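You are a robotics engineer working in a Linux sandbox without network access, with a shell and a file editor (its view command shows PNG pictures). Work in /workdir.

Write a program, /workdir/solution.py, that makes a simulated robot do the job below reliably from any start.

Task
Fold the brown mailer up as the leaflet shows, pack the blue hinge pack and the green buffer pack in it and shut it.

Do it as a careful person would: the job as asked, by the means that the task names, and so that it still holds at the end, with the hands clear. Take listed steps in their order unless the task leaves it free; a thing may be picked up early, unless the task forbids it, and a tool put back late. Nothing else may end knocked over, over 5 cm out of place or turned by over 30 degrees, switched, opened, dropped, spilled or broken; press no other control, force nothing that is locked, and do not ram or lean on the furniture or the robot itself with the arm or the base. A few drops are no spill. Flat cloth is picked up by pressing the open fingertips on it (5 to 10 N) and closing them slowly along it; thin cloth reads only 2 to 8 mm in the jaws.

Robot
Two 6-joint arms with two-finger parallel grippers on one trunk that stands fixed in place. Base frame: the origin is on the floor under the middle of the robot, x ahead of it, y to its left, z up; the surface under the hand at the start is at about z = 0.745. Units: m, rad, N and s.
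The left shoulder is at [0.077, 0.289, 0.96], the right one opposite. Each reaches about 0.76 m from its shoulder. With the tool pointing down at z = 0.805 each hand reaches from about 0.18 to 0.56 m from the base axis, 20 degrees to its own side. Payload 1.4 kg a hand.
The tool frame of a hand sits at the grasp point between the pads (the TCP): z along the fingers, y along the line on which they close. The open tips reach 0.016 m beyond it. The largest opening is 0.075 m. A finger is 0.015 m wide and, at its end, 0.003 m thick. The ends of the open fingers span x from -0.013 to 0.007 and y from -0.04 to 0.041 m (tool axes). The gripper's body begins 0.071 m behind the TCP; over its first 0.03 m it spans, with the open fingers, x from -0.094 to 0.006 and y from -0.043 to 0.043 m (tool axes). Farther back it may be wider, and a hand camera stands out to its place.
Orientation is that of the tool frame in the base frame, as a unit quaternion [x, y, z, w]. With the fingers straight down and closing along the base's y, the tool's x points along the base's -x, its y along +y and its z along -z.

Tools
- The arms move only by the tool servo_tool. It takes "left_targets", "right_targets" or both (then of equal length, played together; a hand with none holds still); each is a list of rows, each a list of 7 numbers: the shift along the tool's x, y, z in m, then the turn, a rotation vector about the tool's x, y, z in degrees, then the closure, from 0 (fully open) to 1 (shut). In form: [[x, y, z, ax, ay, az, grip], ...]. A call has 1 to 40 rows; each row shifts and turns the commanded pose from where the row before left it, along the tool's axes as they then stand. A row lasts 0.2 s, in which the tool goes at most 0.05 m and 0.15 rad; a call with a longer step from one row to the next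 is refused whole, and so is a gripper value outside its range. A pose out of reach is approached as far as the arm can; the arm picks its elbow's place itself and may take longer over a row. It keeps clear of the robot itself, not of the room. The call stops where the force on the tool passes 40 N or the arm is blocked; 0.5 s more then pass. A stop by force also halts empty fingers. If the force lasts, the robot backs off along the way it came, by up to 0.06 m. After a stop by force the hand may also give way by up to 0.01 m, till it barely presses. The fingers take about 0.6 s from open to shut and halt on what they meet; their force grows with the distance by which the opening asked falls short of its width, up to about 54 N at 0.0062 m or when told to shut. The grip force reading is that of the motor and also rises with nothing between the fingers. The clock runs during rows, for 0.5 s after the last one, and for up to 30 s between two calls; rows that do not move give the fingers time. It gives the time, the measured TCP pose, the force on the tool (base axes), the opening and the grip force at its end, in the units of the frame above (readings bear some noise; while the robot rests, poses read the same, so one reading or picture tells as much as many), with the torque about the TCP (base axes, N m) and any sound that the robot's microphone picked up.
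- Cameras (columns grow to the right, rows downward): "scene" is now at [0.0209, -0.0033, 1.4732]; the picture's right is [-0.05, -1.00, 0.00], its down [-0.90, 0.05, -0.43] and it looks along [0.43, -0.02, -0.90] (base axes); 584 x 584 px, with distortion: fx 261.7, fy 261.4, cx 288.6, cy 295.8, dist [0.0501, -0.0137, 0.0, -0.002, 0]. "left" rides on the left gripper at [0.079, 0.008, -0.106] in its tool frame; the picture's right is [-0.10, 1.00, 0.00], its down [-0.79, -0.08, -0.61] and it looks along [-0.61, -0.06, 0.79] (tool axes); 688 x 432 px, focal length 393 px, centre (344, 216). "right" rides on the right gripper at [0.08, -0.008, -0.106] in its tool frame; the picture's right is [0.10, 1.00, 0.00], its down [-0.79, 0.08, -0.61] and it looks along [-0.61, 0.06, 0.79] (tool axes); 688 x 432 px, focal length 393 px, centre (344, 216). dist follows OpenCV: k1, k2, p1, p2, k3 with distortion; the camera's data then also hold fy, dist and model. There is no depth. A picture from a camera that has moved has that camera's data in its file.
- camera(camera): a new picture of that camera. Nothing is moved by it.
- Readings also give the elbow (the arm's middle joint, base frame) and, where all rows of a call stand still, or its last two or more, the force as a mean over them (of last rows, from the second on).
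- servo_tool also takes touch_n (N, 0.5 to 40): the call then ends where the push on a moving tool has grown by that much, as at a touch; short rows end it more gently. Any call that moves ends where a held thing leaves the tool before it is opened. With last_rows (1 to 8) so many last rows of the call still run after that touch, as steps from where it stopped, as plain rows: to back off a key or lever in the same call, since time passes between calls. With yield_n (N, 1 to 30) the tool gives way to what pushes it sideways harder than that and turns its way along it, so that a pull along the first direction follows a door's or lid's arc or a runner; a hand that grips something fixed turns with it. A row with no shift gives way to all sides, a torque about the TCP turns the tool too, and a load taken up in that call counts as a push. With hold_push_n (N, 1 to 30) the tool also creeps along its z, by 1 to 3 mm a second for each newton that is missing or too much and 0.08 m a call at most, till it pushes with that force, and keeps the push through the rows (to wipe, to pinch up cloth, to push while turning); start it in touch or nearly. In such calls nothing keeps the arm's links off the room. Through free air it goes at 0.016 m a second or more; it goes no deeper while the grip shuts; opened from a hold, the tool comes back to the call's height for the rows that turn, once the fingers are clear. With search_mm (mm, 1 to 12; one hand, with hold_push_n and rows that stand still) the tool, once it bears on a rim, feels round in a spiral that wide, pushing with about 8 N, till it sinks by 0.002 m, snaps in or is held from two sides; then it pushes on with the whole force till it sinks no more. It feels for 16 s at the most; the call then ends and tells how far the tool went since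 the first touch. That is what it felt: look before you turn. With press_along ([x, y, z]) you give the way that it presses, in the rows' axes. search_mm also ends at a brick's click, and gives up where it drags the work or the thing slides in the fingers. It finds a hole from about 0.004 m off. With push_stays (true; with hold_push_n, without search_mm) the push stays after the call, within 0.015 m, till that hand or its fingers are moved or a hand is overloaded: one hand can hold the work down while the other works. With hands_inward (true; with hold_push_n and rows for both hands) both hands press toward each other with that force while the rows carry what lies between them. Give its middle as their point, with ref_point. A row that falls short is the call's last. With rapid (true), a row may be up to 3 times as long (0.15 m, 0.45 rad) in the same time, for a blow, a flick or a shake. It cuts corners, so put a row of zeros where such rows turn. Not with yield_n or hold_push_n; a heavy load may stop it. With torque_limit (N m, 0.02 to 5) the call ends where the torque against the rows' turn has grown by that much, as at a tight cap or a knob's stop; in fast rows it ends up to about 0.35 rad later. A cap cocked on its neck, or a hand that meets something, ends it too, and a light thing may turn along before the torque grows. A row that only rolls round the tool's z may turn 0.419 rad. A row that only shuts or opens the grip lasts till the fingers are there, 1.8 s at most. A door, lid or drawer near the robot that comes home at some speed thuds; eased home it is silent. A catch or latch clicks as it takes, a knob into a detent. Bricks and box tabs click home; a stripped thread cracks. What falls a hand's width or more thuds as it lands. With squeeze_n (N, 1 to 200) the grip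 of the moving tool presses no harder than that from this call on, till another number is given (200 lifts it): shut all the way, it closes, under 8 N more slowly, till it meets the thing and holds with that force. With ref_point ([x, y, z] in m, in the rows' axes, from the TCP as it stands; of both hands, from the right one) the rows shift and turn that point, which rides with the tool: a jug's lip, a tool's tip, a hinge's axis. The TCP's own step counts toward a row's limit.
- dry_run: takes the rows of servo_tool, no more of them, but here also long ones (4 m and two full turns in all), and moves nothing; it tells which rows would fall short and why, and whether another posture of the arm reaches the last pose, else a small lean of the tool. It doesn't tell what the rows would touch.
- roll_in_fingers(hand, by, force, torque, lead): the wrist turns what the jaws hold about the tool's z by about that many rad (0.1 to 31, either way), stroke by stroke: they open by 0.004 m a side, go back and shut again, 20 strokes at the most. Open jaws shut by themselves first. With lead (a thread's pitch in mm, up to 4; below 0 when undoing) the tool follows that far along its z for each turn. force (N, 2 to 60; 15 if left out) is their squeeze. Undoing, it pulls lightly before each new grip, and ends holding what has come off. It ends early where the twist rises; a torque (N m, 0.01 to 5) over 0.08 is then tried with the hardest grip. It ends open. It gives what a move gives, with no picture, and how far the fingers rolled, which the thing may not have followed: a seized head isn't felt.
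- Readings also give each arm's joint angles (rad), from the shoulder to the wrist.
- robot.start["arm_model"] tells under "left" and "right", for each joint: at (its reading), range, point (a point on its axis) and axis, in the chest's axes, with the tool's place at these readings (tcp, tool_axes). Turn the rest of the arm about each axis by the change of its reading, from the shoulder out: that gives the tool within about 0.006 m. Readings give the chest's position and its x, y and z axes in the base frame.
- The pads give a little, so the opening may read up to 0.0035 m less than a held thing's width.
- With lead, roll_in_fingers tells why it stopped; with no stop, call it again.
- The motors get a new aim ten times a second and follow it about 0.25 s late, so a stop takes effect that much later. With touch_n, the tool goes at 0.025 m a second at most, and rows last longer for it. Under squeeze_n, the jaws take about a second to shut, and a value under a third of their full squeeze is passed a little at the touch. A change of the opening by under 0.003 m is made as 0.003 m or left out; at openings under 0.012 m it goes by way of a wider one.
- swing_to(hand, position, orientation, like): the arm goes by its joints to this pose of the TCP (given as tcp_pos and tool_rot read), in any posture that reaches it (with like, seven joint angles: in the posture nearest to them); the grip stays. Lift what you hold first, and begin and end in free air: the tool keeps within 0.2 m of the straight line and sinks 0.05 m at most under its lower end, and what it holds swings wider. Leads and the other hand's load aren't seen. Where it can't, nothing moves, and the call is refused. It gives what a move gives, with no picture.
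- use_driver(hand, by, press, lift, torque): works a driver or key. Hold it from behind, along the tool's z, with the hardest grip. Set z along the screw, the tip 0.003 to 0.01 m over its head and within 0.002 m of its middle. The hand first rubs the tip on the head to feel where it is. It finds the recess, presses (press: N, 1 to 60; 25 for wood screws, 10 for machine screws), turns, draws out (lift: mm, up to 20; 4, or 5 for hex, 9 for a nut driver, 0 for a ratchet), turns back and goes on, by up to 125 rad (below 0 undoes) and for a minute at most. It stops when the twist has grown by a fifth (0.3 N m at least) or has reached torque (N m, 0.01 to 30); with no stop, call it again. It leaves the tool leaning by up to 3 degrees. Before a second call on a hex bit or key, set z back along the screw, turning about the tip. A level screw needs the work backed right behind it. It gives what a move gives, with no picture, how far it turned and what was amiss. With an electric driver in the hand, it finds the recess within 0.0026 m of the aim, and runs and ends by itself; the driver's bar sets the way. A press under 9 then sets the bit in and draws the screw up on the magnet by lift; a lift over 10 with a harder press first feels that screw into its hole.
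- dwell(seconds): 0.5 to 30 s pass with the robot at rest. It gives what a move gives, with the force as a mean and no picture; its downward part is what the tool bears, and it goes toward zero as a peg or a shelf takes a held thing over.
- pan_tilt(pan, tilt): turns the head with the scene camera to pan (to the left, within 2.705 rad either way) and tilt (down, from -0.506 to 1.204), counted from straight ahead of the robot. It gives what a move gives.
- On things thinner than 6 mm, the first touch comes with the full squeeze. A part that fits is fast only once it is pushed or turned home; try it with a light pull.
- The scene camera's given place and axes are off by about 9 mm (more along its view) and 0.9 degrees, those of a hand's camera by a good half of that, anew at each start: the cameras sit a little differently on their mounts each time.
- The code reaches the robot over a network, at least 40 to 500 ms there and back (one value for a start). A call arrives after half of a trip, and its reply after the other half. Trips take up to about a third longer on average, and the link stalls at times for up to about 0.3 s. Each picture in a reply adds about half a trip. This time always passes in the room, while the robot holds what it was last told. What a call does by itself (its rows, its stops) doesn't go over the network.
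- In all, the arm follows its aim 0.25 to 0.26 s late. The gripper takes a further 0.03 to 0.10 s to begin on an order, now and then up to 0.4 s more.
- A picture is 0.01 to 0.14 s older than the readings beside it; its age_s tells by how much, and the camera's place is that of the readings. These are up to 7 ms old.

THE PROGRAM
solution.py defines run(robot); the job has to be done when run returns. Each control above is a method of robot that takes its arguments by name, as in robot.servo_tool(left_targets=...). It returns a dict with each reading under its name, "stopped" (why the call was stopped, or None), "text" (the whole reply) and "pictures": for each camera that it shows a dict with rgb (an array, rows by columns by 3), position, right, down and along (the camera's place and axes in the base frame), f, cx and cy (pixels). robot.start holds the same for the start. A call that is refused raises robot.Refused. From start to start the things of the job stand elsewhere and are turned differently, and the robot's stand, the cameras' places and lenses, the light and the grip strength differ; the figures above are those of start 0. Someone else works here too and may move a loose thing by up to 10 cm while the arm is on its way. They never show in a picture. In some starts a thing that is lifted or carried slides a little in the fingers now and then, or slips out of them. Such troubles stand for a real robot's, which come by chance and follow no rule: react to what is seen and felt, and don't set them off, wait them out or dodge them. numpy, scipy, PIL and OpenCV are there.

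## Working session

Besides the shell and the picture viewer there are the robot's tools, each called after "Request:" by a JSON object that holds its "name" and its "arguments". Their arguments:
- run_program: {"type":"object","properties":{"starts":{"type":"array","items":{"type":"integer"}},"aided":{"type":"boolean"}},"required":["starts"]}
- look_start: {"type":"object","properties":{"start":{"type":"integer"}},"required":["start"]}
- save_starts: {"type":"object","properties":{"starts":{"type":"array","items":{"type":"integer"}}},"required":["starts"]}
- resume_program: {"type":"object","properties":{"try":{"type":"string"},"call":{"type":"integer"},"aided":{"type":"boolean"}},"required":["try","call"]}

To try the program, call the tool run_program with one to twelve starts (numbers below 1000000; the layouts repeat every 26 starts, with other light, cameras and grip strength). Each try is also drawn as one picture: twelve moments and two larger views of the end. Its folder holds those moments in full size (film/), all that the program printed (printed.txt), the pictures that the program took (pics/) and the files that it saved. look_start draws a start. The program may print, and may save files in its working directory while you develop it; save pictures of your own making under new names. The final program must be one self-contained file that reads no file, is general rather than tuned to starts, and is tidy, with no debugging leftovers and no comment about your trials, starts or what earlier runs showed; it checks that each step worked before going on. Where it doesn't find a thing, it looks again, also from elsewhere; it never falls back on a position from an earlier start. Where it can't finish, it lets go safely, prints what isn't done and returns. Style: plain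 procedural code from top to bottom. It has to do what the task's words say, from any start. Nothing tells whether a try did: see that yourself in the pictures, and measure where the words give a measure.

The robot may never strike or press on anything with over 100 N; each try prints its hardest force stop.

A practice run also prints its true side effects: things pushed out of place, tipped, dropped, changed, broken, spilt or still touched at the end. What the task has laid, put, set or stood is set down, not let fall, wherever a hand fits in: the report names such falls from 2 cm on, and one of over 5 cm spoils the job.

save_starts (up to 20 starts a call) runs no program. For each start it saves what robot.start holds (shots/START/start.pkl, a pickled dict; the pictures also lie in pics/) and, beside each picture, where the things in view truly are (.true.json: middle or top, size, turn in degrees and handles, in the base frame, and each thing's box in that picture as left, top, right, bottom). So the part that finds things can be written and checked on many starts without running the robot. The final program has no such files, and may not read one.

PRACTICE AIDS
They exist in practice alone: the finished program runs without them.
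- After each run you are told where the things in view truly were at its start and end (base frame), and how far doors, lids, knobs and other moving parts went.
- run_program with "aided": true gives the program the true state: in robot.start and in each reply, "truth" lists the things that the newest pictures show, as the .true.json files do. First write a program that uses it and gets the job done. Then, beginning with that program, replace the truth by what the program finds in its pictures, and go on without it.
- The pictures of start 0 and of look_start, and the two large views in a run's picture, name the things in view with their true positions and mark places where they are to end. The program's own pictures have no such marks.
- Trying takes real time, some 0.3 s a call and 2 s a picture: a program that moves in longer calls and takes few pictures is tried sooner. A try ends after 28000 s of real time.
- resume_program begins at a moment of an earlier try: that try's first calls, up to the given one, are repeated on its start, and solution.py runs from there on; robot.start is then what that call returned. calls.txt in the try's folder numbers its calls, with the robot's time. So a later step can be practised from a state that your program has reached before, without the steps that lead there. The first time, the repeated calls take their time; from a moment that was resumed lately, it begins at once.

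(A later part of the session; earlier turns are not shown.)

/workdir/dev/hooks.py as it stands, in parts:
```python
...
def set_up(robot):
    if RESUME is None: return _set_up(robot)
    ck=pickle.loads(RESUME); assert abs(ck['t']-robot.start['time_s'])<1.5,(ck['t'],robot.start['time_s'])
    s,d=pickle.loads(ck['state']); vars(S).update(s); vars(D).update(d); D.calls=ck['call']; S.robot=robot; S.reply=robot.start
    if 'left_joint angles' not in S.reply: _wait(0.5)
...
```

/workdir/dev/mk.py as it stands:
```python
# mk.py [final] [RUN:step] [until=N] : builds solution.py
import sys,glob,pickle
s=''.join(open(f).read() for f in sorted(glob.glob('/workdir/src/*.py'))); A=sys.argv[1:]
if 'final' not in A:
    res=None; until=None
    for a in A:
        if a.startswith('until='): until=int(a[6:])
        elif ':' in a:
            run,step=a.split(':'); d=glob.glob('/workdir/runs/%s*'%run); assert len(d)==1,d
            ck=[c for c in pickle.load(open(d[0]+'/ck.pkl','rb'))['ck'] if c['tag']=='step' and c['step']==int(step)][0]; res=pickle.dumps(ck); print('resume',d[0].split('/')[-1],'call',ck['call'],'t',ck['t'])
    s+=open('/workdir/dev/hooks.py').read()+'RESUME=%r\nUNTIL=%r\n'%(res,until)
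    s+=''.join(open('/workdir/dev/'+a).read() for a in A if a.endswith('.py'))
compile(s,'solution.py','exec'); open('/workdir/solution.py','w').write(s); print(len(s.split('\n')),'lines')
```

```bash
cd /workdir; cat src/e_packs.py src/f_lid.py
```

```text
# ---------------------------------------------------------------------------------------- the packs

def to_mailer(hand, x, y, bearing):
    """A place on the table and a bearing, from the base frame to a hand's mailer frame."""
    axes, origin = frame_of(S.box)
    position = axes.T @ (vec(x, y, S.box['z']) - origin)
    return position * [1, SIDE[hand], 1], (bearing - S.box['yaw']) * SIDE[hand]


def can_take(hand, point):
    """Whether a hand reaches a pose, with its bulk clear of the tray and of the upright lid."""
    position, tool = pose_at(hand, joints_for(hand, point.position, point.tool, S.arm[hand].home))
    x, y, z = (BULK @ tool.T + position).T
    misses = np.linalg.norm([position - point.position, rotation_vector(tool @ point.tool.T)], axis=1)
    return misses.max() < 2 and not np.any((y < 128) & (x > -85) & (z < 90) | (y < 175) & (x > 45))


def hovering(grasp):
    return at(grasp.position + grasp.tool @ [30, 0, -78], grasp.tool, OPEN)


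def plan_grasp(hand, place, pitch):
    """A pitched grasp across a pack's width that keeps the hand's camera off the robot, or None."""
    x, y, bearing = place
    bearing = (bearing + 90) % 180 - 90
    for heading in (bearing, bearing - np.copysign(180, bearing)):
        middle, azimuth = to_mailer(hand, x, y, heading)
        grasp = at(middle + [0, 0, 7], pointing(azimuth, pitch, azimuth), OPEN)
        camera = x - (96 * cos(pitch) + 162 * sin(pitch)) * cos(heading) - 20 * abs(sin(heading))
        poses = (grasp, moved(grasp, z=70), grasp if pitch else hovering(grasp))
        if camera > TRUNK and abs(heading) < 120 and all(can_take(hand, pose) for pose in poses):
            return grasp
    return None


def drag_pack(hand, start, end):
    """Slides a pack with the shut fingertips on its top; one that leans or stands on edge is laid flat."""
    go(hand, at((min(start[0], -8), start[1], 130), pointing(0, 38), 0), at((*start, 75)))
    for z in range(60, 0, -8):
        go(hand, at((*start, z)), step=5)
        if where(hand)[2] > z + 4:
            break
    go(hand, pressing(at((*start, where(hand)[2])), 4), pressing(at((*end, 22)), 4), step=6)
    lag = np.clip(end - where(hand)[:2], -20, 20)
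    go(hand, moved(aim(hand), *lag), step=4)
    lift_off(hand, -15, 0, 110)


def search_pack(name):
    """A hand and a place where it can take a pack. One that lies badly is first drawn into the open."""
    for _ in range(3):
        view = survey()
        place, spot = find_pack(view, name), spot_of(view, name)
        for hand in HANDS:
            for x, y in ((330, 330), (470, 330), (400, 450), (300, 200)):
                if place is None and spot is None:
                    go(hand, at(to_mailer(hand, x, SIDE[hand] * y, 0)[0] + [0, 0, 220], pointing(0, 0), OPEN))
                    view = look(hand)
                    place, spot = find_pack(view, name), spot_of(view, name)
            park(hand)
        require(place or spot is not None, f'the {name} is not to be seen')
        x, y = to_mailer('left', *place)[0][:2] if place else spot
        hand = 'left' if y > 0 else 'right'
        if place and abs(y) > 190 and plan_grasp(hand, place, 0):
            return hand, place
        drag_pack(hand, (x, abs(y)), (np.clip(x, -50, -10), 300 if abs(abs(y) - 300) > 40 else 370))
    raise RuntimeError(f'the {name} cannot be taken as it lies')


def look_closely(hand, name, place):
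    """A pack's place as the hand's camera sees it from just above; the pack may have been moved."""
    for _ in range(3):
        upright = plan_grasp(hand, place, 0)
        require(upright, f'the {name} lies out of reach')
        go(hand, moved(hovering(upright), z=50), hovering(upright))
        before, place = place, find_pack(look(hand), name)
        require(place, f'the {name} is not where it was')
        if np.hypot(place[0] - before[0], place[1] - before[1]) < 15:
            break
    return place


def offset_in_jaws(hand, name):
    """How far the middle of the held pack lies ahead of the fingertips, judged by its near end."""
    width, length, _ = PACKS[name][0]
    require(abs(opening(hand) - width) < 6, f'the {name} is not in the jaws')
    position, tool = pose_at(hand, settled_joints(hand))
    points = coloured_points(look(hand), name, max(0, position[2] - 5)) * [1, SIDE[hand], 1] - position
    ahead = points[np.abs(points @ tool[:, 1]) < width / 3] @ np.cross(tool[:, 1], [0, 0, 1])
    offset = np.percentile(ahead, 1) + length / 2 if len(ahead) > 500 else np.inf
    require(abs(offset) < 14, f'the {name} sits badly in the jaws')
    return offset


def take_pack(hand, name, grasp):
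    require(grasp, f'the {name} lies out of reach')
    go(hand, moved(grasp, z=70), moved(grasp, z=30))
    go(hand, grasp, step=10)
    go(hand, at(gap=0), squeeze_n=20)
    offset_in_jaws(hand, name)


def put_in(name, y):
    """Lays a pack lengthwise in the tray, this far to the left of its middle.

    The hand is pitched to clear the upright lid. A pack that cannot be taken so is first turned square.
    """
    hand, place = search_pack(name)
    place = look_closely(hand, name, place)
    if plan_grasp(hand, place, 28) is None:
        take_pack(hand, name, plan_grasp(hand, place, 0))
        aside = SIDE[hand] * np.clip(aim(hand).position[1], 280, 380)
        place = (S.box['x'] - 20, S.box['y'] + aside, S.box['yaw'])
        go(hand, at(to_mailer(hand, *place)[0] + [0, 0, 7], pointing(0, 0)), step=12)
        go(hand, at(gap=OPEN), squeeze_n=200)
        go(hand, moved(aim(hand), z=80))
        place = look_closely(hand, name, place)
    take_pack(hand, name, plan_grasp(hand, place, 28))
    held = aim(hand)
    go(hand, moved(held, z=25), at((-8, max(240, held.position[1]), 35), pointing(0, 28)), at((-8, 230, 35)))
    spot = vec(4 - offset_in_jaws(hand, name), SIDE[hand] * y)
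    for way in (((-8, 180, 102), (-8, spot[1], 102)), ((*spot, 70), (*spot, 35))):
        go(hand, *map(at, way))
        require(opening(hand) > 40, f'the {name} has slipped out of the jaws')
    go(hand, at((*(2 * spot - where(hand)[:2]), 9)), step=5)
    go(hand, at(gap=opening(hand) + 10), squeeze_n=200)
    go(hand, moved(aim(hand), x=-19, z=120), moved(aim(hand), x=-30, y=200, z=130))


def in_tray(spot):
    return spot is not None and (np.abs(spot) < (75, 100)).all()


def pack(name):
    """Gets a pack into its own half of the tray, clear of the walls where the lid's flaps go in."""
    view = survey()
    spot, other = (spot_of(view, each) for each in sorted(PACKS, key=lambda each: each != name))
    if not in_tray(spot):
        side = -other[1] if in_tray(other) else 1 if spot is None else spot[1]
        put_in(name, np.copysign(37, side))
        require(in_tray(spot_of(survey(), name)), f'the {name} is not in the tray')

# ------------------------------------------------------------------------------------------ the lid

def on_lid(lid, point):
    """A point on the lid at this angle, given from the middle of its hinge with the lid upright."""
    return vec(66.5, 0, 70) + rot_y(-lid) @ point


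def on_tuck(lid, tuck, y, along, outside=0):
    return on_lid(lid, vec(0, y, 128) + rot_y(-tuck) @ vec(outside, 0, along))


def by_tuck(lid, tuck, y=66, gap=None):
    """The jaws round the tuck flap, from the side."""
    return at(on_tuck(lid, tuck, y, 32), rot_y(-lid - tuck) @ pointing(-90, 75, -90), gap)


def by_wing(wing, along=32, gap=None):
    """The jaws round a wing of the upright lid."""
    point = vec(-along * sin(wing), 97 + along * cos(wing), 72)
    return at(on_lid(0, point), pointing(wing - 90, 62, wing - 90), gap)


def behind_wing(wing, gap=40):
    """One fingertip against the outer face of a wing, the other one behind the lid."""
    point = vec(-34 * sin(wing) + 2 * cos(wing) + gap / 2, 97 + 34 * cos(wing) + 2 * sin(wing), 58)
    return at(on_lid(0, point), pointing(-90, 74, -90), gap)


def squeezing_wing(wing):
    """The jaws closing a wing towards the lid."""
    gap = 36 * sin(wing) + 5
    return at(on_lid(0, vec(1.5 - gap / 2, 97 + 36 * cos(wing), 58)), pointing(-90, 74, -90), gap)


def behind_lid(lid, force=0):
    return at(on_lid(lid, vec(5, 30, 100)), pointing(-104, 56, -104), 0, rot_y(-lid) @ [-force, 0, 0])


def front_tip_on_tuck(lid, tuck, pitch):
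    tool = pointing(0, pitch, -90)
    return at(on_tuck(lid, tuck, 22, 36, 1.5) + 29 * tool[:, 1], tool, 58)


def astride(lid, tuck, force):
    """One fingertip on the tuck flap and one on the lid, so that the jaws set the angle between them."""
    front, back = on_tuck(lid, tuck, 22, 36, 1.5), on_lid(lid, vec(1.5, 22, 96))
    span = back - front
    tool = pointing(0, np.degrees(np.arctan2(span[2], span[0])), -90)
    return at((front + back) / 2, tool, np.linalg.norm(span), (force, 0, -force / 3))


def back_tip_on_lid(lid, pitch, gap, force):
    tool = pointing(0, pitch, -90)
    return pressing(at(on_lid(lid, vec(1.5, 22, 96)) - tool[:, 1] * gap / 2, tool, gap), force)


def steady(hand, x=-30):
    """Holds the tray down by the top of a side wall, whose outer edge nests between the fingertips."""
    for y in (106, 102, 110):
        top = across(y, 71, 30, 5, pitch=20, x=x)
        go(hand, moved(top, y=45, z=70), moved(top, z=15))
        go(hand, moved(top, z=3), pressing(top, 7), step=4)
        if where(hand)[2] > 57:
            go(hand, pressing(top, 25))
        if where(hand)[2] > 50:
            return
        go(hand, at(where(hand)), at(where(hand) + [0, 20, 90]))
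    raise RuntimeError(f'the {hand} hand slips off the side wall')


def fold_tuck(hand):
    survey()
    grip_side_wall(OTHER[hand], 18, -36)
    tuck = S.box['tuck']
    go(hand, by_tuck(0, tuck, 170, 45), by_tuck(0, tuck))
    require(pinch(hand), 'the tuck flap is not in the jaws')
    go(hand, *(by_tuck(-angle / 7, angle) for angle in range(20, 141, 20) if angle > tuck), step=12)
    wait(10)
    go(hand, by_tuck(-10, 115), by_tuck(-3, 95), by_tuck(3, 78), step=12)
    go(hand, at(gap=37))
    go(hand, by_tuck(0, 78, 170))
    park(hand)
    free_side_wall(OTHER[hand])
    survey({'tuck': 75}, {'tuck': 45}, {'tuck': 10})
    require(S.box['tuck'] > 55, 'the tuck flap has not stayed bent')


def fold_wing(hand):
    """Bends a wing of the lid in, then squeezes it right over so that it stays square."""
    name = f'{hand} wing'
    survey()
    steady(OTHER[hand])
    if S.box[name] < 30:
        go(hand, by_wing(0, 110, 45), by_wing(0))
        require(pinch(hand), f'the {name} is not in the jaws')
        go(hand, *(by_wing(angle) for angle in (20, 40, 60, 82)), step=12)
        wait(8)
        go(hand, by_wing(62), by_wing(45), step=12)
        go(hand, at(gap=30))
        go(hand, by_wing(40, 105))
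    start = behind_wing(20)
    go(hand, moved(start, -20, 70, 10), moved(start, y=40), moved(start, y=5))
    go(hand, *(behind_wing(angle) for angle in (40, 60, 80, 100, 120)), step=10)
    go(hand, *(squeezing_wing(angle) for angle in (130, 140, 162)), step=8)
    wait(10)
    go(hand, squeezing_wing(135), behind_wing(110, 44), behind_wing(80, 46), step=10)
    go(hand, moved(behind_wing(80, 46), y=80, z=20))
    park(hand)
    lift_off(OTHER[hand], 0, 50, 60)
    survey({name: 88}, {name: 45}, {name: 10})
    require(S.box[name] > 80, f'the {name} has not stayed in')


def measure_lid(hand):
    """Looks at the lid from the side; from above, a half-open lid has the outline of a shut one."""
    survey(*({'lid': angle} for angle in (1, 20, 35, 89)))
    go(hand, at((0, 240, 160), pointing(-90, 15, -90), OPEN))
    S.box = likeliest(look(hand), [dict(S.box, lid=angle) for angle in range(91, -10, -2)])
    park(hand)
    return S.box['lid']


def tip_lid(hand):
    """Pushes the lid over till its wings are in the tray, so that it stays half shut."""
    survey(*({'lid': angle} for angle in (1, 20, 35)))
    steady(OTHER[hand], 15)
    start = behind_lid(-8)
    go(hand, moved(start, 10, 130, 20), moved(start, y=60), start)
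    go(hand, *(behind_lid(angle, 3) for angle in (10, 25, 40, 55, 66)), step=10)
    wait(10)
    go(hand, behind_lid(55), behind_lid(35), moved(behind_lid(35), y=90, z=50))
    park(hand)
    lift_off(OTHER[hand], 0, 50, 60)
    require(measure_lid(OTHER[hand]) > 25, 'the lid has not stayed tipped')


def shut_lid(hand):
    """Bends the tuck flap under, leads it down behind the front wall and presses the lid home."""
    survey()
    steady(OTHER[hand], -5)
    start = front_tip_on_tuck(20, 75, 18)
    go(hand, at(start.position + [-20, 60, 40], pointing(0, 30, -90), start.gap), moved(start, z=20))
    go(hand, *(front_tip_on_tuck(lid, 78, pitch) for lid, pitch in ((30, 15), (40, 12), (48, 10))), step=8)
    go(hand, astride(50, 90, 1), astride(50, 105, 2.5), astride(52, 122, 3.5), step=6, turn=4)
    go(hand, astride(62, 120, 3.5), astride(69, 116, 3), step=6, turn=3)
    go(hand, back_tip_on_lid(72, 35, 48, 4), back_tip_on_lid(76, 18, 55, 4), back_tip_on_lid(80, 0, 58, 4),
       step=6, turn=4)
    go(hand, back_tip_on_lid(90, 0, 58, 4), back_tip_on_lid(91, 0, 58, 10), step=5)
    wait(25)
    go(hand, back_tip_on_lid(90, 0, 58, 0), back_tip_on_lid(80, 0, 58, 0), step=4)
    lift_off(hand, 0, 0, 90)
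    lift_off(OTHER[hand], 0, 50, 60)
    require(measure_lid(OTHER[hand]) > 78, 'the lid has not stayed shut')


# ------------------------------------------------------------------------------------------ the job

STEPS = [
    ('finding the mailer', calibrate),
    ('raising the front and back walls', raise_end_walls),
    ('creasing the front wall', crease_front_wall),
    ('folding in the left ears', fold_ears, 'left'),
    ('folding in the right ears', fold_ears, 'right'),
    ('locking the first side wall', fold_side_wall, 'first'),
    ('locking the second side wall', fold_side_wall, 'second'),
    ('centring the tray', centre_mailer),
    ('packing the blue hinge pack', pack, 'blue hinge pack'),
    ('packing the green buffer pack', pack, 'green buffer pack'),
    ('folding the tuck flap', fold_tuck, 'left'),
    ('folding in the left wing', fold_wing, 'left'),
    ('folding in the right wing', fold_wing, 'right'),
    ('tipping the lid', tip_lid, 'right'),
    ('shutting the lid', shut_lid, 'right'),
]


def let_go():
    """Sets down a pack, eases both hands, opens them a little, backs them out and parks them."""
    for hand in HANDS:
        if S.arm[hand].gap == 0 and opening(hand) > 40:
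            held = aim(hand)
            if play(hand, plan(hand, [moved(held, z=8 - held.position[2])], 5, 5)[0], touch_n=8) is not None:
                take_measured_pose(hand)
        go(hand, at(where(hand)), step=8)
        go(hand, at(gap=min(OPEN, opening(hand) + 20)), squeeze_n=200)
    for hand in HANDS:
        held = aim(hand)
        if held.position[2] < 170 or abs(held.position[1]) < 200:
            go(hand, at(held.position - 60 * held.tool[:, 2] + [0, 0, 10]), step=12)
            go(hand, moved(aim(hand), y=20, z=max(0, 130 - aim(hand).position[2])))
        park(hand)


def attempt(step, *arguments):
    """Runs a step, up to five times; returns what kept it from being done, or None."""
    for _ in range(5):
        try:
            return step(*arguments)
        except Exception as trouble:
            reason = str(trouble)
        try:
            let_go()
        except (RuntimeError, S.robot.Refused):
            break
    return reason


def run(robot):
    set_up(robot)
    for index, (_, *step) in enumerate(STEPS):
        trouble = attempt(*step)
        if trouble:
            print(f'Not done, because {trouble}:', ', '.join(name for name, *_ in STEPS[index:]))
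            return
```

```bash
cd /workdir; sed -i "s/robot.start\['time_s'\])<1.5/robot.start['time_s'])<8/" dev/hooks.py; python3 dev/mk.py 073_start50:1 until=3
```

```text
resume 073_start50 call 53 t 103.1
1684 lines
```

Request:
{"name": "resume_program", "arguments": {"try": "073_start50", "call": 53, "aided": true}}

```text
start 50: the program ran to its end; ended at 579 s after 215 calls; force stops 0; side effects: none; picture: runs/075_start50/film.png
truly, at the start (base frame, m): brown mailer middle [0.375, 0.125, 0.746], turned -90.0 degrees; blue hinge pack middle [0.383, 0.48, 0.755], turned -74.0 degrees; brown mailer inside top [0.379, 0.125, 0.748], turned -90.0 degrees; green buffer pack middle [0.447, -0.239, 0.754], turned -84.0 degrees; brown mailer left inner wall middle [0.375, 0.342, 0.746], turned to 0.0 degrees (shut 90.0, open 0.0); brown mailer left wall top middle [0.375, 0.305, 0.746], turned to 0.0 degrees (shut 90.0, open 0.0); brown mailer left outer wall middle [0.375, 0.267, 0.746], turned to 0.0 degrees (shut 90.0, open 0.0); brown mailer left front ear middle [0.276, 0.26, 0.746], turned to -0.0 degrees (shut 90.0, open 0.0); brown mailer left back ear middle [0.474, 0.26, 0.746], turned to 0.0 degrees (shut 90.0, open 0.0); brown mailer front wall middle [0.275, 0.125, 0.746], turned to 0.0 degrees (shut 90.0, open 0.0); brown mailer back wall middle [0.476, 0.125, 0.746], turned to -0.0 degrees (shut 90.0, open 0.0); brown mailer left lid wing middle [0.576, 0.248, 0.746], turned to 0.0 degrees (shut 90.0, open 0.0); brown mailer lid middle [0.574, 0.125, 0.746], turned to 0.0 degrees (shut 90.0, open 0.0); brown mailer right inner wall middle [0.375, -0.092, 0.746], turned to 0.0 degrees (shut 90.0, open 0.0); brown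 mailer right front ear middle [0.276, -0.01, 0.746], turned to -0.0 degrees (shut 90.0, open 0.0); brown mailer right wall top middle [0.375, -0.055, 0.746], turned to 0.0 degrees (shut 90.0, open 0.0)
truly, at the end (base frame, m): brown mailer middle [0.33, 0.094, 0.747], turned -85.0 degrees; blue hinge pack middle [0.383, 0.48, 0.755], turned -74.0 degrees; brown mailer inside top [0.334, 0.095, 0.748], turned -85.0 degrees; green buffer pack middle [0.447, -0.239, 0.754], turned -84.0 degrees; brown mailer left inner wall middle [0.311, 0.31, 0.747], turned to -0.0 degrees (shut 90.0, open 0.0); brown mailer left wall top middle [0.314, 0.274, 0.747], turned to -0.0 degrees (shut 90.0, open 0.0); brown mailer left outer wall middle [0.318, 0.236, 0.747], turned to 0.0 degrees (shut 90.0, open 0.0); brown mailer left back ear middle [0.417, 0.237, 0.747], turned to 0.0 degrees (shut 90.0, open 0.0); brown mailer left front ear middle [0.22, 0.22, 0.747], turned to 0.0 degrees (shut 90.0, open 0.0); brown mailer left lid wing middle [0.519, 0.234, 0.747], turned to 0.0 degrees (shut 90.0, open 0.0); brown mailer right inner wall middle [0.349, -0.121, 0.747], turned to -0.0 degrees (shut 90.0, open 0.0); brown mailer back wall middle [0.431, 0.103, 0.747], turned to -0.0 degrees (shut 90.0, open 0.0); brown mailer front wall middle [0.23, 0.086, 0.747], turned to 0.0 degrees (shut 90.0, open 0.0); brown mailer right wall top middle [0.346, -0.085, 0.747], turned to 0.0 degrees (shut 90.0, open 0.0); brown mailer lid middle [0.529, 0.112, 0.746], turned to -0.0 degrees (shut 90.0, open 0.0); brown mailer right front ear middle [0.243, -0.049, 0.747], turned to 0.0 degrees (shut 90.0, open 0.0)
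truly, parts that move: brown mailer left inner wall turns from 90 (shut) to 0 (open) degrees: 0 at the start, 0 to 0 on the way, -0 at the end; brown mailer left wall top turns from 90 (shut) to 0 (open) degrees: 0 at the start, 0 to 0 on the way, -0 at the end; brown mailer left outer wall turns from 90 (shut) to 0 (open) degrees: 0 at the start, 0 to 0 on the way, 0 at the end; brown mailer left front ear turns from 90 (shut) to 0 (open) degrees: -0 at the start, -0 to -0 on the way, 0 at the end; brown mailer left back ear turns from 90 (shut) to 0 (open) degrees: 0 at the start, 0 to 0 on the way, 0 at the end; brown mailer front wall turns from 90 (shut) to 0 (open) degrees: 0 at the start, 0 to 0 on the way, 0 at the end; brown mailer back wall turns from 90 (shut) to 0 (open) degrees: -0 at the start, -0 to 0.2 on the way, -0 at the end; brown mailer left lid wing turns from 90 (shut) to 0 (open) degrees: 0 at the start, 0 to 0 on the way, 0 at the end
Not done, because the back ear is not in the jaws: raising the front and back walls, creasing the front wall
```

```bash
cd /workdir; cut -c1-190 runs/075_start50/log.txt | head -120
```

```text
== STEP 1 raise_end_walls call 53 t=107
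58 SURVEY raise_end_walls:2 at 376 143 3.8 moved 0 -0 q=0.96 miss=10 extra=13  
      TRUE box [0 0 0] -0 
59 t=117 l bear_on:2 [44 -1 14] e [-1 -1  0] 0 F [ 1 -1  1] op 59  | box [0 0 0] -0 
60 t=119 l bear_on:3 [43 -1  8] e [-2 -1  5] 0 F [-2  1 10] op 59  | box [0 0 0] -0 
61 t=121 l draw_in_blank:9 [56  2 10] e [11  2  7] 3 F [4 2 7] op 59  | box [31 13  0] -1 
62 t=124 l lift_off:3 [ 56  11 141] e [ 0 -1  1] 0 F [ 1 -1 -2] op 59  | box [30 13  1] -1 
65 SURVEY draw_in_blank:11 at 349 124 3.1 moved 29 14 q=0.81 miss=7 extra=0  
      TRUE box [0 0 1] -0 
66 t=134 l bear_on:2 [43  1 14] e [-2  1  0] 0 F [0 0 2] op 60  | box [0 0 1] -0 
67 t=136 l bear_on:3 [41 -1  9] e [-4 -1  6] 0 F [-1  1 10] op 59  | box [0 0 0] -0 
68 t=138 l draw_in_blank:9 [55  2 10] e [10  2  7] 2 F [3 1 7] op 59  | box [21  7  0] -0 
69 t=140 l lift_off:3 [ 55  14 141] e [0 2 1] 0 F [ 0  0 -2] op 60  | box [20  6  0] -0 
72 SURVEY draw_in_blank:11 at 340 118 3.0 moved 20 8 q=0.79 miss=9 extra=0  
      TRUE box [ 0 -1  0] -0 
73 t=151 l bear_on:2 [43  1 15] e [-2  1  1] 0 F [1 0 1] op 60  | box [ 0 -1  0] -0 
74 t=153 l bear_on:3 [41 -1  8] e [-4 -1  5] 0 F [-3  2 11] op 59  | box [ 0 -1  0] -0 
75 t=154 l draw_in_blank:9 [51  0 10] e [6 0 7] 2 F [ 3 -1  5] op 60  | box [15  4  0] -0 
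76 t=157 l lift_off:3 [ 51  10 142] e [0 0 2] 0 F [ 0 -1 -2] op 60  | box [15  4  0] -0 
79 SURVEY draw_in_blank:11 at 334 115 3.0 moved 14 5 q=0.78 miss=0 extra=0  
      TRUE box [0 0 0] -0 
80 t=163 l let_go:7 [-29 289 185] e [0 1 0] 0 F [0 0 0] op 74  | box [0 0 0] -0 
81 t=164 l let_go:8 [-29 289 185] e [0 1 0] 0 F [0 0 2] op 74  | box [0 0 0] -0 
82 t=165 r let_go:7 [-72 510 186] e [ 0 -1  0] 1 F [ 2 -1  0] op 75  | box [0 0 0] -0 
83 t=166 r let_go:8 [-72 511 186] e [ 0 -1  0] 1 F [1 0 0] op 75  | box [0 0 0] -0 
84 SURVEY raise_end_walls:2 at 335 115 3.0 moved 0 0 q=0.78 miss=0 extra=0  
      TRUE box [0 0 0] -0 
85 t=172 l bear_on:2 [44  0 14] e [-1  0  0] 0 F [0 1 1] op 61  | box [0 0 0] -0 
86 t=174 l bear_on:3 [43 -2  9] e [-2 -2  6] 0 F [-2  1 12] op 61  | box [0 0 0] -0 
87 t=175 l draw_in_blank:9 [49 -1 10] e [ 4 -1  7] 1 F [3 0 5] op 61  | box [11  2  0] -0 
88 t=178 l lift_off:3 [ 50   8 142] e [1 0 2] 0 F [ 0 -1 -2] op 61  | box [10  2  0] -0 
91 SURVEY draw_in_blank:11 at 330 112 3.1 moved 10 2 q=0.78 miss=0 extra=0  
      TRUE box [0 0 0] -0 
92 t=188 l bear_on:2 [19 30 13] e [-1  0 -1] 1 F [-1  0  1] op 0  | box [0 0 0] -0 
93 t=190 l bear_on:3 [17 32  3] e [-3  2  0] 1 F [ 1  1 16] op 0  | box [0 0 0] -0 
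94 t=196 r flick:11 [ 94 132  25] e [-1 -1  0] 0 F [0 0 0] op 75  | box [0 0 0] -0 
95 t=198 r flick:12 [ 93 135  10] e [-2  2 -4] 1 F [-1  0  6] op 75  | box [0 0 0] -0 
96 t=201 r flick:14 [ 93 129   8] e [-2 25 -2] 5 F [-2 -6  5] op 75  | box [0 0 0] -0 
98 t=204 r flick:16 [ 93 117  46] e [-2 22 -7] 5 F [ 2 -3  0] op 75  | box [0 0 0] -0 rbe=37
100 t=207 r flick:21 [93 88 69] e [-2 13  5] 3 F [-2 -4  3] op 75  | box [0 0 0] -0 rbe=71
101   wait 2 | box [0 0 0] -0 
102 t=212 r flick:23 [ 95 154  88] e [ 0 -1  0] 0 F [ 0  1 -1] op 75  | box [0 0 0] -0 rbe=38
103 t=215 r bend_up_back_ear:6 [109 137  24] e [0 1 0] 0 F [-2 -1  1] op 38  | box [0 0 0] -0 
104 t=216 r bend_up_back_ear:7 [109 138  22] e [ 1  2 -2] 1 F [-2 -2  0] op 2  | box [0 0 0] -0 
105 t=219 r bend_up_back_ear:8 [109 179  95] e [0 1 1] 1 F [ 2  0 -1] op 38  | box [0 0 0] -0 rbe=36
106 t=222 l lift_off:3 [ 16  40 134] e [-1 -2  1] 0 F [ 0  0 -1] op 0  | box [0 0 0] -0 
111 SURVEY raise_end_walls:7 at 330 112 3.2 moved 0 -0 q=0.78 miss=1 extra=0 rbe=36 
      TRUE box [0 0 0] -0 rbe=36
112 t=238 r raise_back_wall:3 [107 136  23] e [-4  0 -1] 1 F [-2 -1  1] op 39  | box [0 0 0] -0 
113 t=240 r raise_back_wall:4 [101 137  10] e [-10   1 -14] 3 F [ 2  1 -2] op 0  | box [0 0 0] -0 
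113 FAILED the back ear is not in the jaws
114 t=241 l let_go:7 [-24 292 189] e [-1  1  1] 0 F [-1  0  0] op 75  | box [0 0 0] -0 
115 t=242 l let_go:8 [-24 292 189] e [-1  1  1] 0 F [-1  0 -1] op 75  | box [0 0 0] -0 
116 t=244 r let_go:7 [116 134  28] e [ 9 -1 12] 3 F [-4  0  1] op 0  | box [-1  0  1] -0 rbe=24
117 t=245 r let_go:8 [111 135  27] e [ 4 -1 12] 1 F [-4 -1  2] op 20  | box [ 0 -1  1] -0 rbe=4
118 t=247 r let_go:12 [131 182  68] e [5 0 9] 2 F [ 0 -1  0] op 20  | box [ 0 -1  1] -0 rbe=14
119 t=249 r let_go:13 [126 202 132] e [0 1 2] 0 F [-4  1 -2] op 20  | box [ 0 -1  1] -0 
122 SURVEY raise_end_walls:2 at 330 111 3.1 moved -0 -1 q=0.77 miss=1 extra=0 rbe=36 
      TRUE box [0 0 1] -0 rbe=14
123 t=260 l bear_on:2 [19 30 14] e [-1  0  0] 1 F [-1  0  2] op 0  | box [0 0 1] -0 
124 t=262 l bear_on:3 [18 32  3] e [-2  2  0] 1 F [ 1  0 17] op 0  | box [0 0 0] -0 
125 t=269 r flick:11 [ 93 133  24] e [-2 -1 -1] 0 F [0 1 0] op 75  | box [0 0 0] -0 
126 t=271 r flick:12 [ 94 136  10] e [-1  2 -4] 1 F [ 0 -1  6] op 75  | box [0 0 0] -0 
127 t=273 r flick:14 [ 94 127   8] e [-1 22 -1] 5 F [-1 -4  5] op 75  | box [0 0 0] -0 
129 t=276 r flick:16 [94 98 48] e [-1  4 -4] 1 F [ 0 -1 -1] op 75  | box [0 1 0] -0 rbe=56
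131 t=280 r flick:20 [ 96 144  85] e [ 1 -1  2] 0 F [3 2 0] op 75  | box [0 1 0] -0 rbe=24
132 t=281 r flick:11 [ 94 133  24] e [-1 -1 -1] 0 F [1 0 1] op 75  | box [0 1 0] -0 
133 t=283 r flick:12 [ 93 136   9] e [-2  2 -4] 1 F [-3 -1  4] op 75  | box [0 1 0] -0 
134 t=286 r flick:14 [ 93 127   8] e [-2 22 -1] 5 F [-2 -5  4] op 75  | box [0 1 0] -0 
136 t=288 r flick:16 [92 95 47] e [-3  0 -5] 1 F [ 0 -1 -2] op 75  | box [0 1 0] -0 rbe=58
138 t=292 r flick:20 [ 96 144  82] e [ 1 -1 -1] 1 F [ 0  0 -1] op 75  | box [0 1 0] -0 rbe=26
139 t=293 r flick:11 [ 94 133  24] e [-1 -1 -1] 0 F [-2 -1  2] op 75  | box [0 1 0] -0 
140 t=295 r flick:12 [ 93 135  10] e [-2  2 -4] 1 F [2 0 5] op 75  | box [0 1 0] -0 
141 t=298 r flick:14 [ 93 127   8] e [-2 22 -1] 4 F [-2 -5  4] op 75  | box [0 1 0] -0 
143 t=301 r flick:16 [ 94 100  49] e [-1  6 -3] 1 F [ 0 -1 -1] op 75  | box [0 1 0] -0 rbe=55
145 t=304 r flick:20 [ 96 147  82] e [ 1  2 -1] 1 F [ 0  0 -1] op 75  | box [0 1 0] -0 rbe=26
146 t=306 r flick:21 [94 74 63] e [-1 -1  0] 0 F [-3 -1  0] op 75  | box [0 1 0] -0 
147   wait 2 | box [0 1 0] -0 
148 t=312 r flick:23 [ 94 154  88] e [-1 -1  0] 0 F [-1 -1  0] op 75  | box [0 1 0] -0 
149 t=314 r bend_up_back_ear:6 [107 136  23] e [-1  0  0] 0 F [-2 -2  1] op 38  | box [0 1 0] -0 
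150 t=316 r bend_up_back_ear:7 [109 137  22] e [ 0  1 -2] 1 F [-1 -2  1] op 2  | box [0 1 0] -0 rbe=37
151 t=318 r bend_up_back_ear:8 [110 177  95] e [ 1 -1  0] 0 F [ 0  1 -1] op 38  | box [0 1 0] -0 rbe=26
152 t=321 l lift_off:3 [ 16  41 136] e [-1 -1  2] 0 F [ 0  0 -1] op 0  | box [0 1 0] -0 
157 SURVEY raise_end_walls:7 at 330 112 3.2 moved 0 1 q=0.78 miss=1 extra=0 rbe=36 
      TRUE box [0 0 0] -0 rbe=26
158 t=338 r raise_back_wall:3 [106 136  23] e [-6  0 -1] 2 F [-1  1  1] op 37  | box [0 0 0] -0 
159 t=339 r raise_back_wall:4 [102 137  10] e [ -9   1 -13] 3 F [ 3  1 -3] op 0  | box [0 0 0] -0 
159 FAILED the back ear is not in the jaws
160 t=340 l let_go:7 [-24 291 189] e [-1  0  1] 0 F [0 0 0] op 75  | box [0 0 0] -0 
161 t=342 l let_go:8 [-24 291 190] e [0 1 2] 0 F [ 0 -1  0] op 75  | box [0 0 0] -0 
162 t=344 r let_go:7 [115 134  28] e [11 -3 18] 4 F [-3 -1  1] op 0  | box [0 0 1] -0 rbe=6
163 t=345 r let_go:8 [102 133  25] e [-2 -3 15] 1 F [-4 -1  1] op 20  | box [ 8 -2  1] 4 rbe=10
164 t=348 r let_go:12 [117 183  50] e [-5  1 -4] 1 F [ 1  0 -1] op 20  | box [12 -3  1] 5 rbe=17
165 t=349 r let_go:13 [121 202 126] e [-2  0 -4] 0 F [-2  0 -2] op 20  | box [12 -3  1] 5 
168 SURVEY raise_end_walls:2 at 342 110 8.2 moved 12 -2 q=0.80 miss=9 extra=0 rbe=36 
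      TRUE box [0 0 1] -0 rbe=17
169 t=361 l bear_on:2 [44 -1 15] e [-1 -1  1] 0 F [0 0 1] op 59  | box [0 0 1] -0 
170 t=363 l bear_on:3 [42 -1  9] e [-3 -1  6] 0 F [-1  1 10] op 59  | box [0 0 0] -0 
171 t=364 l draw_in_blank:9 [49 -3  9] e [ 4 -3  6] 1 F [3 0 5] op 59  | box [14 -1  0] 1 
172 t=367 l lift_off:3 [ 48   7 141] e [-1  0  2] 0 F [0 0 0] op 59  | box [13 -1  0] 1 
175 SURVEY draw_in_blank:11 at 333 110 8.8 moved 13 0 q=0.79 miss=0 extra=0 rbe=36 
      TRUE box [0 0 0] 0 rbe=17
176 t=377 l bear_on:2 [18 29 14] e [-2 -1  0] 1 F [0 0 1] op 0  | box [0 0 0] 0 
177 t=379 l bear_on:3 [18 31  3] e [-2  1  0] 1 F [ 0  0 16] op 0  | box [0 0 0] 0 
178 t=387 r flick:11 [ 94 133  25] e [-1 -1  0] 0 F [0 0 0] op 75  | box [0 0 0] 0 
179 t=388 r flick:12 [ 94 136  10] e [-1  2 -4] 1 F [2 0 6] op 75  | box [0 0 0] 0 
180 t=391 r flick:14 [ 93 123   8] e [-2 18 -2] 4 F [-3 -4  2] op 75  | box [0 0 0] 0 
182 t=394 r flick:16 [93 99 49] e [-2  5 -3] 1 F [ 2  1 -2] op 75  | box [0 0 0] 0 rbe=58
184 t=397 r flick:20 [ 95 146  82] e [ 0  1 -1] 0 F [0 0 0] op 75  | box [0 0 0] 0 rbe=26
185 t=399 r flick:11 [ 96 134  25] e [1 0 1] 0 F [0 0 1] op 75  | box [0 0 0] 0 
186 t=401 r flick:12 [ 94 136  10] e [-1  2 -4] 1 F [1 0 5] op 75  | box [0 0 0] 0 
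187 t=403 r flick:14 [ 93 120   8] e [-2 15 -1] 3 F [-3 -4  3] op 75  | box [0 0 0] 0 
189 t=406 r flick:16 [91 98 48] e [-4  4 -4] 1 F [ 0  0 -2] op 75  | box [0 0 0] 0 rbe=58
191 t=409 r flick:20 [ 96 146  82] e [1 1 0] 0 F [0 1 1] op 75  | box [0 0 0] 0 rbe=26
192 t=411 r flick:11 [ 95 134  24] e [0 0 0] 0 F [ 0 -1  1] op 75  | box [0 0 0] 0 
193 t=413 r flick:12 [ 94 137   9] e [-1  3 -5] 1 F [0 1 5] op 75  | box [0 0 0] 0 
194 t=415 r flick:14 [ 94 125   8] e [-1 20 -1] 4 F [-1 -5  4] op 75  | box [0 0 0] 0 
196 t=418 r flick:16 [91 97 46] e [-4  3 -6] 1 F [ 0 -1 -2] op 75  | box [0 0 0] 0 rbe=57
198 t=422 r flick:20 [ 95 145  82] e [ 0  1 -1] 1 F [-2 -1 -1] op 75  | box [0 0 0] 0 rbe=26
199 t=425 r flick:21 [95 75 65] e [0 0 1] 0 F [-3 -2  0] op 75  | box [0 0 0] 0 
```

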